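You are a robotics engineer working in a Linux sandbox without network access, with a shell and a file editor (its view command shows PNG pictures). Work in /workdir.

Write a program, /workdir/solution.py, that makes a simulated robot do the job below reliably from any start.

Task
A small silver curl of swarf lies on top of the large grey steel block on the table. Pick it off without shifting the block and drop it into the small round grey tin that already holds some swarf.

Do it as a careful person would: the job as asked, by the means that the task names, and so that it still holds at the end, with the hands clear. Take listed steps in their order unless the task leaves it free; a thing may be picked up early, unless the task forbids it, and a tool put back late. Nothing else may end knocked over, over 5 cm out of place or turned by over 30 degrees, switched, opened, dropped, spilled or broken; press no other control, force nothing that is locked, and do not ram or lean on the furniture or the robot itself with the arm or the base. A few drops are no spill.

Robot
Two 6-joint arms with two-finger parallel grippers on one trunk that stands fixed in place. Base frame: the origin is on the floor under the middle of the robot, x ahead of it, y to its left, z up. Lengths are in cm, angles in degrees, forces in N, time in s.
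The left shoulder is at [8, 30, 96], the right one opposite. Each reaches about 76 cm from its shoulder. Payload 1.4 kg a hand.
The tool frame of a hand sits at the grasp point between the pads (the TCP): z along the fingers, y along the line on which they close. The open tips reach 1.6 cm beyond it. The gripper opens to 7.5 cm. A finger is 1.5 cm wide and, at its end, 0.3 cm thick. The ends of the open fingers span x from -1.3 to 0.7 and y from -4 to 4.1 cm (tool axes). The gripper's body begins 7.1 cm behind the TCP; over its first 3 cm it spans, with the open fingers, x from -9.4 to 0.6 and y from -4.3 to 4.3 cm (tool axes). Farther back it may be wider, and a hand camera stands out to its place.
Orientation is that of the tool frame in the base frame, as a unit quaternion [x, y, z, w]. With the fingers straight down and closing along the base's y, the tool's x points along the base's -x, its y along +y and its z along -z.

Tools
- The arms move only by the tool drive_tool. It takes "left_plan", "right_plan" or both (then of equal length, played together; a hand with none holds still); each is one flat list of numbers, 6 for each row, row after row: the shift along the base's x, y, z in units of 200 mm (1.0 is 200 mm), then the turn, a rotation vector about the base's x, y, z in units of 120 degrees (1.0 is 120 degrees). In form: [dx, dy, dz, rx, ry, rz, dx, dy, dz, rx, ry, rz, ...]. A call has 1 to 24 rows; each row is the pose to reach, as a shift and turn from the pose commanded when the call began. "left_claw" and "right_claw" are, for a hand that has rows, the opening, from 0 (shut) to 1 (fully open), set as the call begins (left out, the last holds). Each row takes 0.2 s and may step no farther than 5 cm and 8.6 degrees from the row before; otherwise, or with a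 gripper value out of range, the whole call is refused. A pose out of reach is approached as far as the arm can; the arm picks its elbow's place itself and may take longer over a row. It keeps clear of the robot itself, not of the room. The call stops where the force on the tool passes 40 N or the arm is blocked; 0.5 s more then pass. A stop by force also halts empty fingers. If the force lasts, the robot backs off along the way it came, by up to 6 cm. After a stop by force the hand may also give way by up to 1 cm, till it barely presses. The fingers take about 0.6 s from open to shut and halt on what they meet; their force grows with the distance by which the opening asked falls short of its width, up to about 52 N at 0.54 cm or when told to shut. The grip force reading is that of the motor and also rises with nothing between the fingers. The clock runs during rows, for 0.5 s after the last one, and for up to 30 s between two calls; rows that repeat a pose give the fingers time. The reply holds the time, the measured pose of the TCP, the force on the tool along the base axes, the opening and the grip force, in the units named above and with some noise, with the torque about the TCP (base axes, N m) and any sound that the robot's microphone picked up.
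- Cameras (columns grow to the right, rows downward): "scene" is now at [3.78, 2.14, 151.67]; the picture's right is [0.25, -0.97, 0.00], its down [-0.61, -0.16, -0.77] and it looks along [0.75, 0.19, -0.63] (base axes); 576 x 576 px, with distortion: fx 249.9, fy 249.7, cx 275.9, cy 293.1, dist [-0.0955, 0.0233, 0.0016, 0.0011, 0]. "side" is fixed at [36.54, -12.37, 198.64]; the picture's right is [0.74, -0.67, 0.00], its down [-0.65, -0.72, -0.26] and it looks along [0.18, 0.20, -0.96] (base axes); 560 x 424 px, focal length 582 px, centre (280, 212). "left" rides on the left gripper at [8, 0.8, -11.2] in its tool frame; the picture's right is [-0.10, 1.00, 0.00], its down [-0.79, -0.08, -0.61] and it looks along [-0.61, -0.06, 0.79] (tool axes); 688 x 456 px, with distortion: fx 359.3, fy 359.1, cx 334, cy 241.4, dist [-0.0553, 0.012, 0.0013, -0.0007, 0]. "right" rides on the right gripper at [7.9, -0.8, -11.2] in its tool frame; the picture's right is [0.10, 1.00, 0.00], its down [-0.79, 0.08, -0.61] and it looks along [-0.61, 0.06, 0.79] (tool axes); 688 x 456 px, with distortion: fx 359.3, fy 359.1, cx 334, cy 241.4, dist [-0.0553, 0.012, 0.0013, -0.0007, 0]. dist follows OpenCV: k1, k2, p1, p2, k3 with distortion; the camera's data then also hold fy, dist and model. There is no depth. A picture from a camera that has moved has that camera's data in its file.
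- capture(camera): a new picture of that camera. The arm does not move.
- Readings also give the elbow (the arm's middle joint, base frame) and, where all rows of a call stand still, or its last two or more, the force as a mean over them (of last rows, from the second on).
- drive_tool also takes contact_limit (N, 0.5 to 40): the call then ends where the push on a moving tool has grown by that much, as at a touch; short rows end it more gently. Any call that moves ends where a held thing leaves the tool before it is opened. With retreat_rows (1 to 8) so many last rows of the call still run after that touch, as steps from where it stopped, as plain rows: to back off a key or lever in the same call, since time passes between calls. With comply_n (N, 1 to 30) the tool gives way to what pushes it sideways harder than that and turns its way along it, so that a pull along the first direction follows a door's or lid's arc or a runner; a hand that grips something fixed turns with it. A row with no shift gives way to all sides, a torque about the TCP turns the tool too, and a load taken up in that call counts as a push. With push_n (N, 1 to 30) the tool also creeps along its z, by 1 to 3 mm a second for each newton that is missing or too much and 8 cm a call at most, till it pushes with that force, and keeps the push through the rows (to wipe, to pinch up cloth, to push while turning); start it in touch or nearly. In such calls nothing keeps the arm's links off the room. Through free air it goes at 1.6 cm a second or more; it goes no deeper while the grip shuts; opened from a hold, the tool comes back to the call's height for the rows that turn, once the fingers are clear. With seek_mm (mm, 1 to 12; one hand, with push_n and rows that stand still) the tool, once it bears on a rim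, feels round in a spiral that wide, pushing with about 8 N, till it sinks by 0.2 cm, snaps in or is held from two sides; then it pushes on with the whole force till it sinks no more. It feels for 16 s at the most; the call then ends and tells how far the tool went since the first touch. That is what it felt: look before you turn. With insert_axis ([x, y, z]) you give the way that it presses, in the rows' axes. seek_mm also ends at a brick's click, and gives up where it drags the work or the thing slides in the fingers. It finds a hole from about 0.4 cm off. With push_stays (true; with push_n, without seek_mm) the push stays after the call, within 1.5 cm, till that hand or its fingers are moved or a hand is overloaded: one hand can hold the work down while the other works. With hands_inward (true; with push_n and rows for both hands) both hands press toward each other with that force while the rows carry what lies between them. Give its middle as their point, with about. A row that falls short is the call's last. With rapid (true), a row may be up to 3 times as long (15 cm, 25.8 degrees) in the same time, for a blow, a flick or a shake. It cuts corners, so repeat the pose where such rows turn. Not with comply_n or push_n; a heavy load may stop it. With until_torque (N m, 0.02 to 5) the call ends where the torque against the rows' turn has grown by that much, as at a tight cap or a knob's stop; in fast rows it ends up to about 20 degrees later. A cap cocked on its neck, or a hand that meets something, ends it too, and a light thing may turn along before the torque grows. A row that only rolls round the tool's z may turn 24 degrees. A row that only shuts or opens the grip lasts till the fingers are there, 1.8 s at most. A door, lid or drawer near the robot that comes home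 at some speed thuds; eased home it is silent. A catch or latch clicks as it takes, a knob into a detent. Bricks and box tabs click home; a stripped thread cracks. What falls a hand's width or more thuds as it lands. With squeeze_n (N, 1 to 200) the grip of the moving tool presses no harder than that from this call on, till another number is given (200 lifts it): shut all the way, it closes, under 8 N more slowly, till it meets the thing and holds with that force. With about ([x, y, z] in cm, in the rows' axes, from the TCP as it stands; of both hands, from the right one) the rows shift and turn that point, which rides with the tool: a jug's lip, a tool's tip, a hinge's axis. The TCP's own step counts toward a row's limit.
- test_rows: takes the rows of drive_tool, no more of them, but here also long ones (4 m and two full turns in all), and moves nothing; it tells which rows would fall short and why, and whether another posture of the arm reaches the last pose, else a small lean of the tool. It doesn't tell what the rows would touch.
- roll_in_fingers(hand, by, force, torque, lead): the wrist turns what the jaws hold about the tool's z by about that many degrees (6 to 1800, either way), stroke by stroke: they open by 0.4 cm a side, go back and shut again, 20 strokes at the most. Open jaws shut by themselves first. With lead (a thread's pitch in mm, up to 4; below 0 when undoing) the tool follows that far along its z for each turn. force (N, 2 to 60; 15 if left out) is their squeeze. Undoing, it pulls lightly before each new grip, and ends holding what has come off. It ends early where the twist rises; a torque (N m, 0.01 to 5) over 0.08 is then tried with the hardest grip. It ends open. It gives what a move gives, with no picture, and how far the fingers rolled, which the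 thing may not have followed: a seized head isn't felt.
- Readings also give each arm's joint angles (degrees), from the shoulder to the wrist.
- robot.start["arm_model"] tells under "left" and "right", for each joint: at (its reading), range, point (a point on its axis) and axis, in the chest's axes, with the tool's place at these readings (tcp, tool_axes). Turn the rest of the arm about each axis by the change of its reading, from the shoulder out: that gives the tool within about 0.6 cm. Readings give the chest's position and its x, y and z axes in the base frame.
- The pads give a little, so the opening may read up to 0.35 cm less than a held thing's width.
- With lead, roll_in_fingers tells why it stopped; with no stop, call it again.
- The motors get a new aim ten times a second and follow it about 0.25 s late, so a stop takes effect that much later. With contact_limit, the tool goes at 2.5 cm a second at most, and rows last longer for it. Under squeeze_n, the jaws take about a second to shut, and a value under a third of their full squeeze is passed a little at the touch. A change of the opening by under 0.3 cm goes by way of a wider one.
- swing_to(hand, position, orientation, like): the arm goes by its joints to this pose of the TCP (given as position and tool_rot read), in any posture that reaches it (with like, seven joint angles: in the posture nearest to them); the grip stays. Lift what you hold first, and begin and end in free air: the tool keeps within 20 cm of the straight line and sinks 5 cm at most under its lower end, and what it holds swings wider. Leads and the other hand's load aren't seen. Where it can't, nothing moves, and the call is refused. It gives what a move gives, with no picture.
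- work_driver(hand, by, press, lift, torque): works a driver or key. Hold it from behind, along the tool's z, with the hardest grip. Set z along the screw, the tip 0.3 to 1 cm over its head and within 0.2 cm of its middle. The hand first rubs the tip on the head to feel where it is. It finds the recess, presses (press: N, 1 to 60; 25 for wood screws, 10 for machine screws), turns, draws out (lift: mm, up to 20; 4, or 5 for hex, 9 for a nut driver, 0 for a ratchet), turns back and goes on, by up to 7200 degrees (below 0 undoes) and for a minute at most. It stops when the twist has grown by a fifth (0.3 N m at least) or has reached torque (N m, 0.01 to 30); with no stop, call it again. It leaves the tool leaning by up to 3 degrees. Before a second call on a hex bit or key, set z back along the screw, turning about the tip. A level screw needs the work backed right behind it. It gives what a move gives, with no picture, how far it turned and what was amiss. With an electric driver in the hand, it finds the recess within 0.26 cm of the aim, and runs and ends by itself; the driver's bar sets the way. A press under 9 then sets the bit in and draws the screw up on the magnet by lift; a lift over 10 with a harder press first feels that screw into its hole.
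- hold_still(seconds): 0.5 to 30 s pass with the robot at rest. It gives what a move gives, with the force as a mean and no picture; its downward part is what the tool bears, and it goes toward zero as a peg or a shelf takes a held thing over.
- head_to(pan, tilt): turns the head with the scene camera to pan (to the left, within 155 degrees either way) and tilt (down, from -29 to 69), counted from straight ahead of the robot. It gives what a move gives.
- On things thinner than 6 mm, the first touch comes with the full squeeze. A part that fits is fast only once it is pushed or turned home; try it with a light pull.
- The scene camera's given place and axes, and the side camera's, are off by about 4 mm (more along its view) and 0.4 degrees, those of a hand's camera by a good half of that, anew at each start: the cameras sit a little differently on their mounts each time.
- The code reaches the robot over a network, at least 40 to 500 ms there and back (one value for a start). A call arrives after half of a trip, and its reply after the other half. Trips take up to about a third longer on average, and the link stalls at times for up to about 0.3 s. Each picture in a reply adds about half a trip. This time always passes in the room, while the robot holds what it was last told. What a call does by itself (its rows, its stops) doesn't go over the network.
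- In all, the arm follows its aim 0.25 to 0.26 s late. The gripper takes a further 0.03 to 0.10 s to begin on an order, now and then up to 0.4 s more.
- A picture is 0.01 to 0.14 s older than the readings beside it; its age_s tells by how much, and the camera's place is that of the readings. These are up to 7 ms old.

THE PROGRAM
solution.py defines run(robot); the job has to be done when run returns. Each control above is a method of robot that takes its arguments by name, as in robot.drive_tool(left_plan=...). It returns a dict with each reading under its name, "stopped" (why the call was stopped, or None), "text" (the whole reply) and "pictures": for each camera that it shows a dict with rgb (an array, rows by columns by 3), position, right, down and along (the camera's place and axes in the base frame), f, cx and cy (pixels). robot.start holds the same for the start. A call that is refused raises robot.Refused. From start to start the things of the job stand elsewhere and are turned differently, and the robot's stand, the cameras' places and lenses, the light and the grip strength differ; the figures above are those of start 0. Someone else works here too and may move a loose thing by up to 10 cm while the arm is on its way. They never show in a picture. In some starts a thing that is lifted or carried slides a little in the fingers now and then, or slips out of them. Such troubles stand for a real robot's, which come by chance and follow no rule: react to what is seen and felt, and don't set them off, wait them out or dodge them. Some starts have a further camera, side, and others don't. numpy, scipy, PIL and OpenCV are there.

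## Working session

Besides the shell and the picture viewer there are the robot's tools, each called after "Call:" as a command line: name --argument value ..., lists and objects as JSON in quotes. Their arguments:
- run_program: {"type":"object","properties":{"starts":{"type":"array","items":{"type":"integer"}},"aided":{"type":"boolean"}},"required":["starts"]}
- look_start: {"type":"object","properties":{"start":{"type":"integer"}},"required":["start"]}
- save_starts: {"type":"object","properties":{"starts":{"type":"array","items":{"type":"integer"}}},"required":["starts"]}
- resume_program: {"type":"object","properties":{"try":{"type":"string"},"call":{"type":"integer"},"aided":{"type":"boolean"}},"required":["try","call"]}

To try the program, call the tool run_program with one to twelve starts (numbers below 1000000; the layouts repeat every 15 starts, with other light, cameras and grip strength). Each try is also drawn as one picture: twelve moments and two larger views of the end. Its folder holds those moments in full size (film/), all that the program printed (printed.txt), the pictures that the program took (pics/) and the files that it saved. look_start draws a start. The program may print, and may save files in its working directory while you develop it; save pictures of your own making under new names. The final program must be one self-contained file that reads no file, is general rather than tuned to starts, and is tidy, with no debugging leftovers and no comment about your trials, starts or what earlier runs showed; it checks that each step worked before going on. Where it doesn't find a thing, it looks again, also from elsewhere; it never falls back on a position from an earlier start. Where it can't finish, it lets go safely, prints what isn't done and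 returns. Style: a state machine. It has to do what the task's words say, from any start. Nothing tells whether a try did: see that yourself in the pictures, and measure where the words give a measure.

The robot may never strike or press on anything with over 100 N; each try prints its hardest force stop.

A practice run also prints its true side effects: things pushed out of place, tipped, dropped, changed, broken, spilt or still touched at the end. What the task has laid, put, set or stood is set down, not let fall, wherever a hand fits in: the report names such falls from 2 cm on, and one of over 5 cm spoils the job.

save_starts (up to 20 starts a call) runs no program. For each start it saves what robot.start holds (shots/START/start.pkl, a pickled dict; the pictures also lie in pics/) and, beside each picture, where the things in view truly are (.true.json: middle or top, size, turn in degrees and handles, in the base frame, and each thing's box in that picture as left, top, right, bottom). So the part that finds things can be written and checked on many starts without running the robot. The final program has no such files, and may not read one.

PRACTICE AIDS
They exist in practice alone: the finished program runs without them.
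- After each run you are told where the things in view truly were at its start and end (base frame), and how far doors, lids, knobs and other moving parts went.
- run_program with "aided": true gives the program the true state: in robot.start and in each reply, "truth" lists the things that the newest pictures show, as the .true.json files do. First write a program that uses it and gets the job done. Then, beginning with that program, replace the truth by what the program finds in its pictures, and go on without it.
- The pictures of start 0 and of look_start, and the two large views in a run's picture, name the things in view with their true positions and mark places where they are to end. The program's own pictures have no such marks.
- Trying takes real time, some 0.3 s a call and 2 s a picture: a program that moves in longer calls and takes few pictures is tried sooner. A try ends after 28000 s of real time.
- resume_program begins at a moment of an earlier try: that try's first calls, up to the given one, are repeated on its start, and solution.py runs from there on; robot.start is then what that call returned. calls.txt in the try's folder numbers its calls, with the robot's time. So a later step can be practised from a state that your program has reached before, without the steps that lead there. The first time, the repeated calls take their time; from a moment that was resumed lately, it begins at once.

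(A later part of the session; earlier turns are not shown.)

```bash
cd /workdir && ls && cat vis.py
```

```text
blockviews.pkl
data.py
devlib.py
devlog.py
exp1.py
exp2.py
exp3.py
exp4.py
kin.py
mont.py
mot.py
pics
reach.py
runs
shots
solution.py
start0
summ.py
t_fing.py
t_fing2.py
t_fing3.py
t_fric.py
t_h2.py
t_hand.py
t_helix.py
t_scene.py
view
vis.py
import cv2
import numpy as np
from scipy.spatial.transform import Rotation

TABLE_Z = 90.0
BLOCK = np.array([6.5, 17.8, 16.6])
TIN_RADIUS, TIN_HEIGHT = 4.4, 5.0
UP = np.array([0.0, 0.0, 1.0])


def turn(vector):
    return Rotation.from_rotvec(vector).as_matrix()


def turn_of(matrix):
    return Rotation.from_matrix(matrix).as_rotvec()


def unit(v):
    return v / np.maximum(np.linalg.norm(v, axis=-1, keepdims=True), 1e-9)


def sample(image, uv):
    """Bilinear values of a float32 image at pixels of any array shape; 0 outside."""
    flat = np.asarray(uv, np.float32).reshape(-1, 2)
    padded = np.zeros((-(-len(flat) // 1024) * 1024, 2), np.float32)
    padded[:len(flat)] = flat
    values = cv2.remap(image, padded.reshape(-1, 1024, 2), None, cv2.INTER_LINEAR)
    return values.reshape(len(padded), -1)[:len(flat)].reshape(uv.shape[:-1] + image.shape[2:])


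class View:
    """A picture with its lens model and the camera's pose (R, p)."""
    BINS = 12

    def __init__(self, picture):
        self.rgb = np.asarray(picture["rgb"])[..., :3]
        self.R = Rotation.from_matrix(np.column_stack([picture[k] for k in ("right", "down", "along")])).as_matrix()
        self.p = np.array(picture["position"], float)
        self.f = np.array([picture["f"], picture.get("fy", picture["f"])], float)
        self.c = np.array([picture["cx"], picture["cy"]], float)
        self.dist = np.array(picture.get("dist", np.zeros(5)), float)
        self.free = np.ones(self.rgb.shape[:2], np.float32)
        log = np.log(self.rgb.astype(np.float32) + 12)
        self.grey = log.mean(axis=2)
        tint = cv2.GaussianBlur(log[..., 1] - log[..., 2], (0, 0), 1.2)
        self.channels = np.dstack([cv2.GaussianBlur(self.grey, (0, 0), 0.7), 2 * tint])

    def pixels(self, q):
        depth = np.maximum(q[..., 2], 1e-3)
        x, y = np.clip(q[..., 0] / depth, -2, 2), np.clip(q[..., 1] / depth, -2, 2)
        k1, k2, p1, p2, k3 = self.dist
        r2 = x * x + y * y
        radial = 1 + r2 * (k1 + r2 * (k2 + r2 * k3))
        u = x * radial + 2 * p1 * x * y + p2 * (r2 + 2 * x * x)
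        v = y * radial + p1 * (r2 + 2 * y * y) + 2 * p2 * x * y
        return np.stack([u, v], -1) * self.f + self.c

    def project(self, points):
        return self.pixels((points - self.p) @ self.R)

    def edge_maps(self, slack):
        """Per direction of the normal, how clearly (0 to 1) an edge runs within slack pixels."""
        gx, gy = (cv2.Sobel(self.channels, cv2.CV_32F, *d, scale=1 / 8) for d in ((1, 0), (0, 1)))
        a = cv2.GaussianBlur((gx * gx - gy * gy).sum(2), (0, 0), 1.0)
        b = cv2.GaussianBlur((2 * gx * gy).sum(2), (0, 0), 1.0)
        strength = np.sqrt(np.hypot(a, b))
        strength = strength ** 2 / (strength ** 2 + 0.025 ** 2) * self.free
        angle = np.arctan2(b, a)
        disc = cv2.getStructuringElement(cv2.MORPH_ELLIPSE, (2 * slack + 1,) * 2)
        maps = []
        for k in range(self.BINS):
            m = strength * np.exp(5 * (np.cos(angle - 2 * np.pi * k / self.BINS) - 1))
            m = cv2.GaussianBlur(cv2.dilate(m.astype(np.float32), disc), (0, 0), 0.5 * slack + 0.5)
            maps.append(m - 0.7 * cv2.blur(m, (8 * slack + 13,) * 2))
        return np.array(maps)

    def edge_support(self, maps, q, tangents):
        """Edge map values for outline points and tangents given in the camera's axes."""
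        uv = self.pixels(q)
        d = self.pixels(q + 0.1 * tangents) - uv
        k = np.rint(np.arctan2(d[..., 0], -d[..., 1]) * self.BINS / np.pi).astype(int) % self.BINS
        h, w = self.free.shape
        u, v = np.rint(uv[..., 0]).astype(int), np.rint(uv[..., 1]).astype(int)
        inside = (u >= 0) & (u < w) & (v >= 0) & (v < h)
        return maps[k, v.clip(0, h - 1), u.clip(0, w - 1)] * inside


def block_outline(eye, count):
    """Points and tangents on the block's edges (origin: middle of its top), and which of them each eye sees well."""
    half = BLOCK / 2
    eye = np.asarray(eye) + half * UP
    top_open = eye[..., 2] - half[2] > 0.2 * np.linalg.norm(eye[..., :2], axis=-1)
    points, tangents, seen = [], [], []
    for axis in range(3):
        i, j = [k for k in range(3) if k != axis]
        n = max(3, round(count * BLOCK[axis] / BLOCK.max()))
        for si in (-1, 1):
            for sj in (-1, 1):
                line = np.zeros((n, 3))
                line[:, axis] = ((np.arange(n) + 0.5) / n - 0.5) * (BLOCK[axis] - 0.6)
                line[:, i], line[:, j] = si * half[i], sj * half[j]
                points.append(line - half * UP)
                tangents.append(np.tile(np.eye(3)[axis], (n, 1)))
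                if axis == 2:
                    shown = (si * eye[..., i] > half[i]) != (sj * eye[..., j] > half[j])
                else:
                    shown = (si * eye[..., i] > half[i] + 1) | (top_open & (sj > 0))
                seen.append(np.repeat(np.asarray(shown)[..., None], n, -1))
    return np.vstack(points), np.vstack(tangents), np.concatenate(seen, -1)


def tin_outline(eye, count):
    """Points and tangents on the tin's rim, foot and floor (origin: middle of its rim), and which each eye sees."""
    a = np.arange(count) * 2 * np.pi / count
    ring, along = np.c_[np.cos(a), np.sin(a), 0 * a], np.c_[-np.sin(a), np.cos(a), 0 * a]
    eye = np.asarray(eye)[..., None, :]
    foot, floor = TIN_RADIUS * ring - TIN_HEIGHT * UP, (TIN_RADIUS - 0.2) * ring - (TIN_HEIGHT - 0.4) * UP
    through = floor + (eye - floor) * (-floor[:, 2:] / (eye[..., 2:] - floor[:, 2:]))
    foot_seen = (eye * ring).sum(-1) > TIN_RADIUS
    floor_seen = np.linalg.norm(through, axis=-1) < TIN_RADIUS - 0.5
    return (np.vstack([TIN_RADIUS * ring, foot, floor]), np.vstack([along] * 3),
            np.concatenate([np.ones_like(foot_seen), foot_seen, floor_seen], -1))


def scan_outline(view, maps, outline, count, places, R):
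    """Mean edge support of an outline turned by R at each of the places."""
    points, tangents, seen = outline((view.p - places) @ R, count)
    used = seen.any(0)
    q = ((places - view.p) @ view.R)[:, None] + points[used] @ R.T @ view.R
    support = view.edge_support(maps, q.astype(np.float32), tangents[used] @ R.T @ view.R)
    return (support * seen[:, used]).sum(1) / seen.sum(1)


def fit_outline(view, outline, count, R, p, shift_sd, turn_sd, windows, pivot=None):
    """Pulls an outline at pose (R, p) onto the picture's edges.

    The sds (cm, degrees; base axes) hold it to its first pose. Returns the pose and the share of it found on edges.
    """
    pivot = p if pivot is None else pivot
    sd = np.r_[np.broadcast_to(shift_sd, 3), np.radians(np.broadcast_to(turn_sd, 3))]
    x = np.zeros(6)

    def pose(x):
        return turn(x[3:]) @ R, turn(x[3:]) @ (p - pivot) + pivot + x[:3]

    def place(x, points):
        Rx, px = pose(x)
        return view.project(points @ Rx.T + px)

    share = 0.0
    for window in windows:
        Rx, px = pose(x)
        points, tangents, seen = outline((view.p - px) @ Rx, count)
        uv = place(x, points)
        t = unit(place(x, points + 0.1 * tangents) - uv)
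        normal = np.c_[-t[:, 1], t[:, 0]]
        keep = seen & (sample(view.free, uv + (window + 2) * normal) * sample(view.free, uv - (window + 2) * normal) > 0.99)
        if keep.sum() < 10:
            return R, p, 0.0
        points, uv, t, normal = points[keep], uv[keep], t[keep], normal[keep]
        offsets = np.arange(-window - 1, window + 1.01, 0.25)
        grid = uv[:, None, None] + offsets[None, :, None, None] * normal[:, None, None] \
            + np.arange(-2, 3)[None, None, :, None] * t[:, None, None]
        profile = sample(view.channels, grid).mean(2)
        slope = np.linalg.norm(profile[:, 4:] - profile[:, :-4], axis=-1)
        offsets = offsets[2:-2]
        peaks = np.zeros_like(slope)
        peaks[:, 1:-1] = slope[:, 1:-1] * ((slope[:, 1:-1] >= slope[:, :-2]) & (slope[:, 1:-1] > slope[:, 2:]))
        best = np.argmax(peaks / (peaks + 0.06) * np.exp(-0.5 * (offsets / window) ** 2), 1)
        height = peaks[np.arange(len(best)), best]
        target = uv + offsets[best, None] * normal
        trust = height ** 2 / (height ** 2 + 0.02 ** 2)
        for _ in range(4):
            now = place(x, points)
            miss = ((target - now) * normal).sum(1)
            J = np.column_stack([((place(x + 1e-4 * e, points) - now) * normal).sum(1) / 1e-4 for e in np.eye(6)])
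            weight = trust / (1 + (miss / (0.3 * window)) ** 2) ** 2 / max(1.0, 0.3 * window) ** 2
            x = x + np.linalg.solve(J.T * weight @ J + np.diag(sd ** -2), J.T * weight @ miss - x / sd ** 2)
        share = float(np.mean(trust * (np.abs(miss) < 1.3)))
    return (*pose(x), share)


def table_grid(step, z, x=(30, 95), y=(-55, 55)):
    xs, ys = np.meshgrid(np.arange(*x, step), np.arange(*y, step), indexing="ij")
    return np.c_[xs.ravel(), ys.ravel(), np.full(xs.size, z)]


def best_apart(places, scores, count, gap):
    """Indices of the best scores whose places lie at least gap apart."""
    scores, chosen = scores.copy(), []
    while len(chosen) < count and np.isfinite(scores.max()):
        chosen.append(int(np.argmax(scores)))
        scores[np.linalg.norm(places - places[chosen[-1]], axis=1) < gap] = -np.inf
    return chosen


def find_block(view):
    places = table_grid(1.25, TABLE_Z + BLOCK[2])
    maps = view.edge_maps(2)
    turns = [turn(UP * a) for a in np.radians(np.arange(-90, 90, 10))]
    scores = np.array([scan_outline(view, maps, block_outline, 8, places, R) for R in turns])
    fits = []
    for i in best_apart(places, scores.max(0), 6, 3.0):
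        fits.append(fit_outline(view, block_outline, 30, turns[scores[:, i].argmax()], places[i],
                                [3, 3, 0.5], [0.01, 0.01, 10], (5, 4, 3, 2, 2)) + (scores[:, i].max(),))
    return sorted(fits, key=lambda f: -f[2])


def find_tin(view, table_z=TABLE_Z):
    places = table_grid(0.6, table_z + TIN_HEIGHT)
    scores = scan_outline(view, view.edge_maps(1), tin_outline, 28, places, np.eye(3))
    fits = [fit_outline(view, tin_outline, 48, np.eye(3), places[i], [2, 2, 0.1], 0.01, (3, 2, 2)) + (scores[i],)
            for i in best_apart(places, scores, 5, 3.0)]
    return sorted(fits, key=lambda f: -f[3])
```

```bash
cd /workdir && cat mot.py && cat exp2.py && cat devlog.py
```

```text
FULL_OPENING = 7.5
DEAD_BAND = np.array([0.25, 0.8, 0.5, 0.5, 0.35, 0.25])
TIP_CORNER = np.array([0.55, 0.0, 1.63])
FINGER_EDGE = np.array([[0.55, 2.02, -4.0], [0.55, 0.76, -0.9], [0.55, 0.32, 1.63], [0.55, 0.03, 1.63],
                        [-0.59, 0.03, 1.62], [-1.94, 0.03, 0.0], [-3.22, 0.03, -2.0]])
FINGER_HULL = np.array([[0.6, 0, 1.65], [0.6, 0.35, 1.65], [-0.6, 0, 1.65], [0.6, 2.6, -5.5], [0.6, 2.6, -7.1],
                        [0.6, 0, -7.1], [-9.4, 0, -7.1]])
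BODY_HULL = np.array([[x, y, z] for x in (-9.4, 0.7) for y in (-4.3, 4.3) for z in (-6.5, -9.0)])
HAND_BALLS = np.array([[x, y, -8.5, 1.8] for x in (-8, -4, -0.8) for y in (-4.5, 0, 4.5)]
                      + [[-4.3, 0, -13, 4], [-4.3, 0, -19, 4], [8, 0, -11.5, 3], [4, 0, -13.5, 1.5]])


def attitude(azimuth, pitch, roll=0.0):
    """Tool axes with the fingers pointing along azimuth and pitch (below level), rolled about themselves."""
    return Rotation.from_euler("ZYZ", [azimuth, 90 + pitch, roll], degrees=True).as_matrix()


def finger_outline(width):
    points, tangents = [], []
    for side in (-1, 1):
        corners = (FINGER_EDGE + [0, width / 2, 0]) * [1, side, 1]
        for a, b, n in zip(corners[:-1], corners[1:], (10, 14, 5, 5, 8, 8)):
            points.append(a + (b - a) * ((np.arange(n) + 0.5) / n)[:, None])
            tangents.append(np.tile(unit(b - a), (n, 1)))
    points, tangents = np.vstack(points), np.vstack(tangents)
    return lambda eye, count: (points, tangents, np.ones(np.shape(eye)[:-1] + (len(points),), bool))


class Hand:
    """One arm: its kinematics, its camera, and how far it truly lies from its readings."""

    def __init__(self, robot, side):
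        self.robot, self.side = robot, side
        start = robot.start
        model = start["arm_model"][side]
        chest, axes = np.array(start["chest position"]), np.array(start["chest axes"])
        self.moving = [i for i, (low, high) in enumerate(model["range"]) if high > low]
        self.at = np.array(model["at"])[self.moving]
        self.points = np.array(model["point"])[self.moving] @ axes + chest
        self.axes = unit(np.array(model["axis"])[self.moving] @ axes)
        self.tcp, self.tool = np.array(model["tcp"]) @ axes + chest, (np.array(model["tool_axes"]) @ axes).T
        self.low, self.high = np.array(model["range"])[self.moving].T
        self.low[2] = 16
        self.shoulder = self.points[0]
        self.turn_error, self.shift_error = np.eye(3), np.zeros(3)
        self.lag = np.zeros(6)
        self.note(start)
        view = View(start["pictures"][side])
        self.given_mount = self.mount = (self.R.T @ view.R, (view.p - self.p) @ self.R)

    def note(self, reply):
        self.p = np.array(reply[self.side + "_position"])
        self.R = Rotation.from_quat(reply[self.side + "_tool_rot"]).as_matrix()
        self.q = np.array(reply[self.side + "_joint angles"])[self.moving]
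        self.width = reply[self.side + "_width"]
        self.force = np.array(reply[self.side + "_contact_force"])
        return reply

    def pose(self):
        return self.turn_error @ self.R, self.p + self.shift_error

    def forward(self, q):
        R, t, points, axes = np.eye(3), np.zeros(3), [], []
        for point, axis, angle in zip(self.points, self.axes, np.radians(q - self.at)):
            points.append(R @ point + t)
            axes.append(R @ axis)
            R = R @ cv2.Rodrigues(axis * angle)[0]
            t = points[-1] - R @ point
        return R @ self.tool, R @ self.tcp + t, np.array(points), np.array(axes)

    def solve(self, R, p, margin=1.0, q=None):
        """Joint angles that truly bring the tool to a pose with margin degrees to spare, or None."""
        R, p = self.turn_error.T @ R, p - self.shift_error
        q = self.q if q is None else q
        for _ in range(40):
            now_R, now_p, points, axes = self.forward(q)
            miss = np.r_[p - now_p, 20 * turn_of(R @ now_R.T)]
            if np.linalg.norm(miss) < 0.01:
                return q if np.all((q > self.low + margin) & (q < self.high - margin)) else None
            J = np.vstack([np.cross(axes, now_p - points).T, 20 * axes.T])
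            step = np.degrees(np.linalg.solve(J.T @ J + 0.5 * np.eye(6), J.T @ miss))
            q = np.clip(q + step * min(1, 25 / np.abs(step).max()), self.low, self.high)
        return None

    def drive(self, rows, **options):
        plan = [float(x) for shift, rotation in rows for x in np.r_[shift / 20, np.degrees(rotation) / 120]]
        return self.note(self.robot.drive_tool(**{self.side + "_plan": plan}, **options))

    def follow(self, stations, step=3.5, **options):
        """Moves through joint-space stations, easing in and out. Returns why it stopped early, or None.

        Each joint is led by the angle that friction makes it trail its command.
        """
        first = self.joints()
        stations = np.array([first] + list(stations))
        dense = np.vstack([np.linspace(a, b, 20, endpoint=False) for a, b in zip(stations[:-1], stations[1:])]
                          + [stations[-1:]])
        poses = [self.forward(q)[:2] for q in dense]
        cost = np.r_[0, np.cumsum([max(np.linalg.norm(b[1] - a[1]) / step,
                                       np.degrees(np.linalg.norm(turn_of(b[0] @ a[0].T))) / 6.5, 1e-6)
                                   for a, b in zip(poses[:-1], poses[1:])])]
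        marks = np.linspace(0, cost[-1], int(np.ceil(cost[-1])) + 1)
        marks = np.convolve(np.r_[0, marks, marks[-1], marks[-1]], [0.25, 0.5, 0.25], "valid")
        aim = first + self.lag
        aims, lag, before = [], self.lag, first
        for mark in marks:
            q = np.array([np.interp(mark, cost, joint) for joint in dense.T])
            lag = lag + np.clip(np.abs(q - before) / 0.3, 0, 0.6) * (DEAD_BAND * np.sign(q - before) - lag)
            aims.append(q + lag)
            before = q
        aims.append(aims[-1])
        stopped = None
        for chunk in np.array_split(np.array(aims), -(-len(aims) // 24)):
            R0, p0 = self.forward(aim)[:2]
            rows = [(p - p0, turn_of(R @ R0.T)) for R, p, _, _ in map(self.forward, chunk)]
            stopped, aim = self.drive(rows, **options)["stopped"], chunk[-1]
            if stopped:
                break
        self.lag = np.zeros(6) if stopped else np.clip(aim - self.joints(), -1.5 * DEAD_BAND, 1.5 * DEAD_BAND)
        return stopped

    def joints(self):
        """The model's joint angles for the pose that is read."""
        q = self.solve(*self.pose(), margin=-1)
        return self.q if q is None else q

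    def grip(self, width, **options):
        rest = [(np.zeros(3), np.zeros(3))] * 4
        return self.drive(rest, **{self.side + "_claw": min(1.0, width / FULL_OPENING)}, **options)

    def look(self):
        """A picture placed where the camera is believed to be, with the hand itself masked out."""
        view = View(self.robot.capture(camera=self.side)["pictures"][self.side])
        self.R = view.R @ self.given_mount[0].T
        self.p = view.p - self.R @ self.given_mount[1]
        self.place(view)
        R, p = self.pose()
        mask = np.zeros(view.free.shape, np.uint8)
        fingers = [(FINGER_HULL + [0, self.width / 2, 0]) * [1, side, 1] for side in (-1, 1)]
        for hull in fingers + [BODY_HULL]:
            cv2.fillConvexPoly(mask, cv2.convexHull(np.rint(view.project(hull @ R.T + p)).astype(np.int32)), 1)
        view.free = 1 - cv2.dilate(mask, np.ones((5, 5))).astype(np.float32)
        return view

    def place(self, view):
        R, p = self.pose()
        view.R, view.p = R @ self.mount[0], R @ self.mount[1] + p

    def calibrate(self, picture):
        """Finds the camera's true mounting from the fingers' outline in its picture."""
        view = View(picture)
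        view.R, view.p = self.given_mount
        outline, span = finger_outline(self.width), np.arange(-0.8, 0.81, 0.08)
        places = np.stack(np.meshgrid(span, span, span), -1).reshape(-1, 3)
        scores = scan_outline(view, view.edge_maps(1), outline, 0, places, np.eye(3))
        fits = [fit_outline(view, outline, 0, np.eye(3), places[i], 0.25, 0.2, (4, 3, 2, 2), view.p)
                for i in best_apart(places, scores, 3, 0.25)]
        R, p, share = max(fits, key=lambda fit: fit[2])
        if share > 0.7:
            self.mount = (R.T @ view.R, R.T @ (view.p - p))
        return share

    def correct(self, seen_R, seen_p, true_R, true_p):
        """Updates the hand's error from a thing of known pose that its camera placed elsewhere."""
        D = true_R @ seen_R.T
        self.shift_error = true_p + D @ (self.pose()[1] - seen_p) - self.p
        self.turn_error = D @ self.turn_error


def search_block(view, R, p, pivot, shift_sd=1.0, turn_sd=3.0):
    """The block's pose in a hand picture whose own pose is only roughly known."""
    points, tangents, seen = block_outline((view.p - p) @ R, 20)
    points, tangents = points[seen] @ R.T + p, tangents[seen] @ R.T
    guesses = np.random.default_rng(0).normal(size=(12000, 6)) * np.repeat([shift_sd, np.radians(turn_sd)], 3)
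    turns = turn(guesses[:, 3:]).transpose(0, 2, 1)
    q = ((points - pivot) @ turns + pivot + guesses[:, None, :3] - view.p) @ view.R
    scores = view.edge_support(view.edge_maps(5), q.astype(np.float32), tangents @ turns @ view.R).mean(1)
    fits = [fit_outline(view, block_outline, 60, turns[i].T @ R, (p - pivot) @ turns[i] + pivot + guesses[i, :3],
                        shift_sd, turn_sd, (10, 7, 5, 3, 2, 2), pivot)
            for i in best_apart(guesses * np.repeat([1, 20], 3), scores, 6, 1.0)]
    return max(fits, key=lambda fit: fit[2] - 0.01 * (np.degrees(np.linalg.norm(turn_of(fit[0] @ R.T))) / turn_sd) ** 2)


def pinch_point(R):
    """The point between the pads, in tool axes, where a curl lies when the tips are just off its support."""
    pitch = np.degrees(np.arcsin(-R[2, 2]))
    ahead = np.cross(R[:, 1], UP)
    return TIP_CORNER + (0.45 * UP + np.clip((pitch - 45) * 0.018, -0.35, 0.6) * ahead) @ R

def run(robot):
    H=Hand(robot,'left'); H.calibrate(robot.start['pictures']['left'])
    def truth():
        th=robot.capture(camera='scene')['truth']
        b=[t for t in th if 'block' in t['name']]; c=[t['centre']+[t['yaw']] for t in th if t['name']=='swarf curl' and t['centre'][2]>100]; tin=[t['centre'] for t in th if 'tin' in t['name']]
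        return b,c,tin
    b,c,tin=truth(); b=b[0]; pb=np.array(b['centre'])+[0,0,8.3]; Rb=turn(UP*np.radians(b['yaw']+90))
    c=pb+[-1.7,-6,0.55]; tin=np.array(tin[0])+[0,0,2.5]
    def go(R,p,**kw):
        q=H.solve(R,p)
        if q is None: print('UNREACHABLE',p); return
        why=H.follow([q],**kw); R1,p1=H.pose()
        print('  go',p1-p,np.degrees(turn_of(R1@R.T)).round(1),'F',H.force,'w',H.width,why or ''); return why
    def fix(s,t,wide=False):
        v=H.look()
        f=search_block(v,Rb,pb,H.pose()[1],s,t) if wide else fit_outline(v,block_outline,60,Rb,pb,s,t,(8,5,3,2,2),H.pose()[1])
        if f[2]>0.6: H.correct(f[0],f[1],Rb,pb)
        print('fix',len(robot.log)-1,'%.2f'%f[2],H.shift_error,np.degrees(turn_of(H.turn_error)))
    def survey(t,d):
        az=np.degrees(np.arctan2(t[1]-30,t[0]-6))
        for pitch in range(55,-10,-5):
            R=attitude(az-22,pitch,-90); ray=R@H.mount[0]@unit(np.array([0.52,-0.12,1]))
            p=t-d*ray-R@H.mount[1]
            if H.solve(R,p,8) is not None: break
        print('look',pitch,p,ray); return R,p
    R,p=H.pose()
    H.follow([H.solve(R,p+7*UP) if p[2]<95 else H.q,H.solve(attitude(0,45),np.array([36,28,116.]))],left_claw=4.6/7.5)
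    go(*survey(pb,24)); fix(1,3,True)
    for pitch in range(56,10,-2):
        R=attitude(0,pitch); g=c-R@pinch_point(R)
        if H.solve(R,g,12) is not None and H.solve(R,g+[-5,0,4.5],8) is not None and H.solve(R,g+[0,0,3],8) is not None: break
    print('pitch',pitch)
    go(R,g+[-5,0,4.5]); fix(.6,1.2,True)
    cc=truth()[1]
    if cc and np.linalg.norm(np.array(cc[0][:2])-c[:2])>.3: print('CURL MOVED',cc); c[:2]=cc[0][:2]; g=c-R@pinch_point(R)
    go(R,g+[0,0,2.6]); fix(.2,.4)
    go(R,g+[0,0,1.2],step=1); fix(.2,.4)
    for i in range(4):
        go(R,g-[0,0,.3],step=.6); fix(.2,.4); R1,p1=H.pose(); e=p1+R1@pinch_point(R)-c; print('   miss',e)
        if np.all(np.abs(e[:2])<[.25,.6]) and e[2]<0.12: break
    r=H.grip(0,squeeze_n=15); r=H.grip(0); print('grip',H.width,r['left_grip_force']); fix(.2,.4)
    go(R,g+[-1,0,3],step=1.5); fix(.2,.4)
    b,cc,t=truth()
    if t:
        if np.linalg.norm(np.array(t[0])+[0,0,2.5]-tin)>.3: print('TIN MOVED')
        tin=np.array(t[0])+[0,0,2.5]
    az=np.degrees(np.arctan2(tin[1]-30,tin[0]-6))
    for pitch2 in range(60,10,-2):
        R2=attitude(az,pitch2); g2=tin-R2@pinch_point(R)
        if H.solve(R2,g2+[0,0,5],10) is not None: break
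    print('tin pitch',pitch2)
    mid=(g+g2)/2; mid[2]=g[2]+2
    go(attitude(az/2,min(pitch,pitch2)),mid,step=2.5)
    go(R2,g2+[0,0,5],step=2.5); H.look()
    go(R2,g2+[0,0,2],step=2.5); H.look()
    go(R2,g2+[0,0,-1],step=1.5); H.look()
    H.grip(3.4); H.look()
    go(R2,g2+[0,0,5])
    go(*survey(tin,20)); H.look()

import pickle
class Logged:
    def __init__(s,r): s.r=r; s.start=r.start; s.log=[('start',{},r.start)]; s.Refused=r.Refused; s.truth=r.start.get('truth')
    def __getattr__(s,n):
        def f(**kw):
            rep=getattr(s.r,n)(**kw); s.log.append((n,kw,rep))
            if rep.get('truth'): s.truth=rep['truth']
            for l in rep['text'].split('\n'):
                if ':' not in l or not l.startswith(('left_','right_','clock','chest','head pan')):
                    if not l.startswith(('left joints','right joints','taken')): print('   !!',len(s.log)-1,l[:200])
            return rep
        return f
_run=run
def run(robot):
    np.set_printoptions(precision=2,suppress=True,linewidth=200)
    L=Logged(robot)
    import contextlib
    try:
        with open('out.txt','w') as f, contextlib.redirect_stdout(f): _run(L)
    finally:
        for n,k,r in L.log:
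            if n!='start':
                for p in r.get('pictures',{}).values(): p['rgb']=None
        pickle.dump(L.log,open('log.pkl','wb'))
```

```bash
cd /workdir && cat t_h2.py data.py t_helix.py t_scene.py exp4.py mont.py; ls runs; nproc
```

```text
exec(open('vis.py').read()+open('mot.py').read())
import pickle,sys
from mont import mont
np.set_printoptions(precision=2,suppress=True,linewidth=200)
def draw(im,v,outline,R,p,col,n=60):
    P,T,S=outline((v.p-p)@R,n)
    for u in v.project(P[S]@R.T+p):
        if np.all(np.abs(u)<2000): cv2.circle(im,(int(round(u[0])),int(round(u[1]))),1,col,-1)
class Replay:
    def __init__(s,run):
        import glob,json,os
        s.log=pickle.load(open(run+'/log.pkl','rb')); s.start=s.log[0][2]
        files=sorted(f for f in glob.glob(run+'/pics/*.png') if not os.path.basename(f).startswith('000'))
        k=0
        for n,kw,r in s.log[1:]:
            for c,p in r.get('pictures',{}).items():
                assert c in files[k],(c,files[k]); p['rgb']=cv2.imread(files[k])[...,::-1].copy(); p['file']=files[k]; k+=1
    def view(s,H,i):
        for n,kw,r in s.log[:i]:
            if H.side+'_position' in r: H.note(r)
        s.capture=lambda camera: s.log[i][2]
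        return H.look()
if __name__=='__main__':
    rp=Replay(sys.argv[1]); H=Hand(rp,'left'); H.calibrate(rp.start['pictures']['left'])
    pb=np.array([t for t in rp.start['truth'] if 'block' in t['name']][0]['centre'])+[0,0,8.3]
    ims=[]
    for i in map(int,sys.argv[2:]):
        v=rp.view(H,i); R,p,sh=search_block(v,np.eye(3),pb,H.p)
        im=v.rgb[...,::-1].copy(); draw(im,v,block_outline,np.eye(3),pb,(0,0,255),30); draw(im,v,block_outline,R,p,(0,255,0),30); ims.append(im)
        print(i,sh,H.q,R.T@(H.p-p)+pb-H.p,np.degrees(turn_of(R.T)))
    mont(ims,'view/a.png',2)
from t_h2 import *
import glob
def block_views(runs,which=(0,1)):
    for run in runs:
        rp=Replay(run); H=Hand(rp,'left'); H.calibrate(rp.start['pictures']['left'])
        pb=np.array([t for t in rp.start['truth'] if 'block' in t['name']][0]['centre'])+[0,0,8.3]
        idx=[i for i,(n,k,r) in enumerate(rp.log) if n=='capture' and k['camera']=='left']
        for k in range(max(which)+1):
            v=rp.view(H,idx[k]); f=search_block(v,np.eye(3),pb,H.pose()[1],*((1,3) if k==0 else (.6,1.2)))
            H.correct(f[0],f[1],np.eye(3),pb); H.place(v)
            if k in which: yield run,k,v,pb
if __name__=='__main__':
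    D=list(block_views(sorted(glob.glob('runs/00[67]_*'))))
    pickle.dump([(r,k,v.__dict__,pb) for r,k,v,pb in D],open('blockviews.pkl','wb'))
    ims=[]
    for run,k,v,pb in D:
        if k==0:
            u=v.project(pb+[-1.7,-6,.55]); ims.append(cv2.resize(cv2.getRectSubPix(v.rgb[...,::-1].copy(),(100,100),tuple(u)),None,fx=2,fy=2,interpolation=cv2.INTER_CUBIC))
    for run,k,v,pb in D:
        if k==1:
            u=v.project(pb+[-1.7,-6,.55]); ims.append(cv2.resize(cv2.getRectSubPix(v.rgb[...,::-1].copy(),(100,100),tuple(u)),None,fx=2,fy=2,interpolation=cv2.INTER_CUBIC))
    mont(ims,'view/a.png',7)
from t_h2 import *
from scipy.optimize import minimize
D=[]
for r,k,d,pb in pickle.load(open('blockviews.pkl','rb')):
    v=View.__new__(View); v.__dict__=d
    if k==0 or r[-2:] in('t5','t8','t1','12'):
        g=v.rgb.mean(2).astype(np.uint8); bg=cv2.morphologyEx(g,cv2.MORPH_CLOSE,np.ones((9,9)))
        D.append((v,pb,cv2.GaussianBlur(np.clip((bg.astype(np.float32)-g)/(bg+10.),0,.4).astype(np.float32),(0,0),.8)))
def helix(c,r,L,n,ph,h):
    t=np.linspace(-.5,.5,100); a=h*2*np.pi*n*t+ph
    return c+np.c_[r*np.sin(a),L*t,r*np.cos(a)]
res=[]
for h in(1,-1):
  for ph in np.arange(0,6.28,.8):
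    f=lambda x:-np.mean([sample(m,v.project(helix(pb+[-1.7,-6,.55]+x[:3],*x[3:],h))).mean() for v,pb,m in D])
    o=minimize(f,[0,0,0,.45,2.2,3.5,ph],method='Nelder-Mead',options=dict(maxfev=500,initial_simplex=np.array([0,0,0,.45,2.2,3.5,ph])+np.vstack([np.zeros(7),np.diag([.05,.05,.05,.03,.1,.1,.3])]))); res.append((o.fun,h,o.x))
for r in sorted(res,key=lambda r:r[0])[:8]: print(r)
from vis import *
import pickle,json,time,sys,os
np.set_printoptions(precision=2,suppress=True,linewidth=200)
for s in sorted(int(x) for x in os.listdir('shots')):
    d=pickle.load(open(f'shots/{s}/start.pkl','rb'))
    th=json.load(open(f'shots/{s}/pics/000_scene.true.json'))['things']
    b=np.array([t for t in th if 'block' in t['name']][0]['centre'])+[0,0,8.3]; tin=np.array([t for t in th if 'tin' in t['name']][0]['centre'])+[0,0,2.5]
    t0=time.time(); v=View(d['pictures']['scene']); B=find_block(v); t1=time.time(); T=find_tin(v)
    o=[f for f in B if np.linalg.norm(f[1]-B[0][1])>3]
    print(s,'blk',B[0][1]-b,'%.1f'%np.degrees(turn_of(B[0][0])[2]),np.array(B[0][2:]),np.array(o[0][2:]),'tin',T[0][1]-tin,np.array(T[0][2:]),np.array([max(t[2] for t in T[1:]),T[1][3]]),'%.1f %.1f'%(t1-t0,time.time()-t1))

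def run(robot):
    H=Hand(robot,'left'); H.calibrate(robot.start['pictures']['left'])
    def truth():
        th=robot.capture(camera='scene')['truth']
        b=[t for t in th if 'block' in t['name']]; c=[t['centre']+[t['yaw']] for t in th if t['name']=='swarf curl' and t['centre'][2]>100]; tin=[t['centre'] for t in th if 'tin' in t['name']]
        return b,c,tin
    b,c,tin=truth(); b=b[0]; pb=np.array(b['centre'])+[0,0,8.3]; Rb=turn(UP*np.radians(b['yaw']+90))
    c=pb+[-1.7,-6,0.55]; tin=np.array(tin[0])+[0,0,2.5]
    def go(R,p,**kw):
        q=H.solve(R,p)
        if q is None: print('UNREACHABLE',p); return
        why=H.follow([q],**kw); R1,p1=H.pose()
        print('  go',p1-p,np.degrees(turn_of(R1@R.T)).round(1),'F',H.force,'w',H.width,why or ''); return why
    def fix(s,t,wide=False):
        v=H.look()
        f=search_block(v,Rb,pb,H.pose()[1],s,t) if wide else fit_outline(v,block_outline,60,Rb,pb,s,t,(8,5,3,2,2),H.pose()[1])
        if f[2]>0.6: H.correct(f[0],f[1],Rb,pb)
        print('fix',len(robot.log)-1,'%.2f'%f[2],H.shift_error,np.degrees(turn_of(H.turn_error)))
    def survey(t,d):
        az=np.degrees(np.arctan2(t[1]-30,t[0]-6))
        for pitch in range(55,-10,-5):
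            R=attitude(az-22,pitch,-90); ray=R@H.mount[0]@unit(np.array([0.52,-0.12,1]))
            p=t-d*ray-R@H.mount[1]
            if H.solve(R,p,8) is not None: break
        print('look',pitch,p,ray); return R,p
    R,p=H.pose()
    H.follow([H.solve(R,p+7*UP) if p[2]<95 else H.q,H.solve(attitude(0,45),np.array([36,28,116.]))],left_claw=4.6/7.5)
    go(*survey(pb,24)); fix(1,3,True)
    for pitch in range(56,10,-2):
        R=attitude(0,pitch); g=c-R@pinch_point(R)
        if H.solve(R,g,12) is not None and H.solve(R,g+[-5,0,4.5],8) is not None and H.solve(R,g+[0,0,3],8) is not None: break
    print('pitch',pitch)
    go(R,g+[-5,0,4.5]); fix(.6,1.2,True)
    cc=truth()[1]
    if cc and np.linalg.norm(np.array(cc[0][:2])-c[:2])>.3: print('CURL MOVED',cc); c[:2]=cc[0][:2]; g=c-R@pinch_point(R)
    go(R,g+[0,0,2.6]); fix(.2,.4)
    go(R,g+[0,0,1.2],step=1); fix(.2,.4)
    for i in range(4):
        go(R,g-[0,0,.3],step=.6); fix(.2,.4); R1,p1=H.pose(); e=p1+R1@pinch_point(R)-c; print('   miss',e)
        if np.all(np.abs(e[:2])<[.25,.6]) and e[2]<0.12: break
    r=H.grip(0,squeeze_n=15); r=H.grip(0); print('grip',H.width,r['left_grip_force']); fix(.2,.4)
    go(R,g+[-1,0,3],step=1.5); fix(.2,.4)
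    b,cc,t=truth()
    if t:
        if np.linalg.norm(np.array(t[0])+[0,0,2.5]-tin)>.3: print('TIN MOVED')
        tin=np.array(t[0])+[0,0,2.5]
    az=np.degrees(np.arctan2(tin[1]-30,tin[0]-6))
    for pitch2 in range(60,10,-2):
        R2=attitude(az,pitch2); g2=tin-R2@pinch_point(R)
        if H.solve(R2,g2+[0,0,5],10) is not None: break
    print('tin pitch',pitch2)
    rng=np.random.default_rng(int(abs(H.R[0,1])*1e5)+int(tin[0]*10))
    spot=np.array([max(tin[0]+2,g[0]-rng.uniform(0,8)),pb[1]-8.9-rng.uniform(4,7),g[2]+1])
    if np.linalg.norm(spot[:2]-tin[:2])<7: spot[0]+=5
    go(attitude(-15,min(pitch,24)),spot+[0,0,1],step=2.5); H.grip(3.5)
    robot.hold_still(seconds=3)
    go(attitude(0,45),np.array([36,28,116.]))
    th=robot.capture(camera='side')['truth']+robot.capture(camera='scene')['truth']
    cs=[t for t in th if t['name']=='swarf curl' and np.linalg.norm(np.array(t['centre'][:2])-tin[:2])>4.5]
    print('DROPPED at',spot,[(t['centre'],t['yaw'],t['tilt']) for t in cs])
    if not cs: return
    c=np.array(cs[0]['centre']); az=np.degrees(np.arctan2(c[1]-30,c[0]-6))
    go(attitude(az,20),np.r_[(c[:2]-[6,30])*.8+[6,30],116])
    go(*survey(c+[0,-2,0],36)); H.look()
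    go(*survey(c+[0,-2,0],26)); H.look()
    for pitch in range(80,10,-2):
        R=attitude(az,pitch); g=c-R@pinch_point(R)
        if H.solve(R,g+[0,0,7],10) is not None: break
    print('pitch',pitch)
    if c[1]>pb[1]-15: return
    go(R,g+[-2,1,7]); H.look()
    go(R,g+[0,0,3]); H.look()
import cv2,numpy as np,sys,os
def mont(files,out,cols=3,w=None):
    ims=[]
    for f in files:
        im=cv2.imread(f) if isinstance(f,str) else f
        if w: im=cv2.resize(im,(w,int(round(im.shape[0]*w/im.shape[1]))),interpolation=cv2.INTER_AREA if w<im.shape[1] else cv2.INTER_CUBIC)
        if isinstance(f,str): cv2.putText(im,f.split('/')[-3][:14]+' '+os.path.basename(f)[:-4],(5,16),0,0.5,(0,255,255),1)
        ims.append(im)
    H=max(i.shape[0] for i in ims); W=max(i.shape[1] for i in ims)
    rows=(len(ims)+cols-1)//cols; o=np.zeros((rows*H,cols*W,3),np.uint8)
    for k,i in enumerate(ims): o[k//cols*H:k//cols*H+i.shape[0],k%cols*W:k%cols*W+i.shape[1]]=i
    cv2.imwrite(out,o)
if __name__=='__main__': mont(sys.argv[4:],sys.argv[1],int(sys.argv[2]),int(sys.argv[3]) or None)
002_start0
003_start0
004_start7
005_start0
006_start5
006_start7
007_start0
007_start1
007_start10
007_start11
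007_start12
007_start13
007_start2
007_start3
007_start4
007_start6
007_start8
007_start9
008_start17
008_start19
008_start20
008_start25
008_start27
008_start29
2
```

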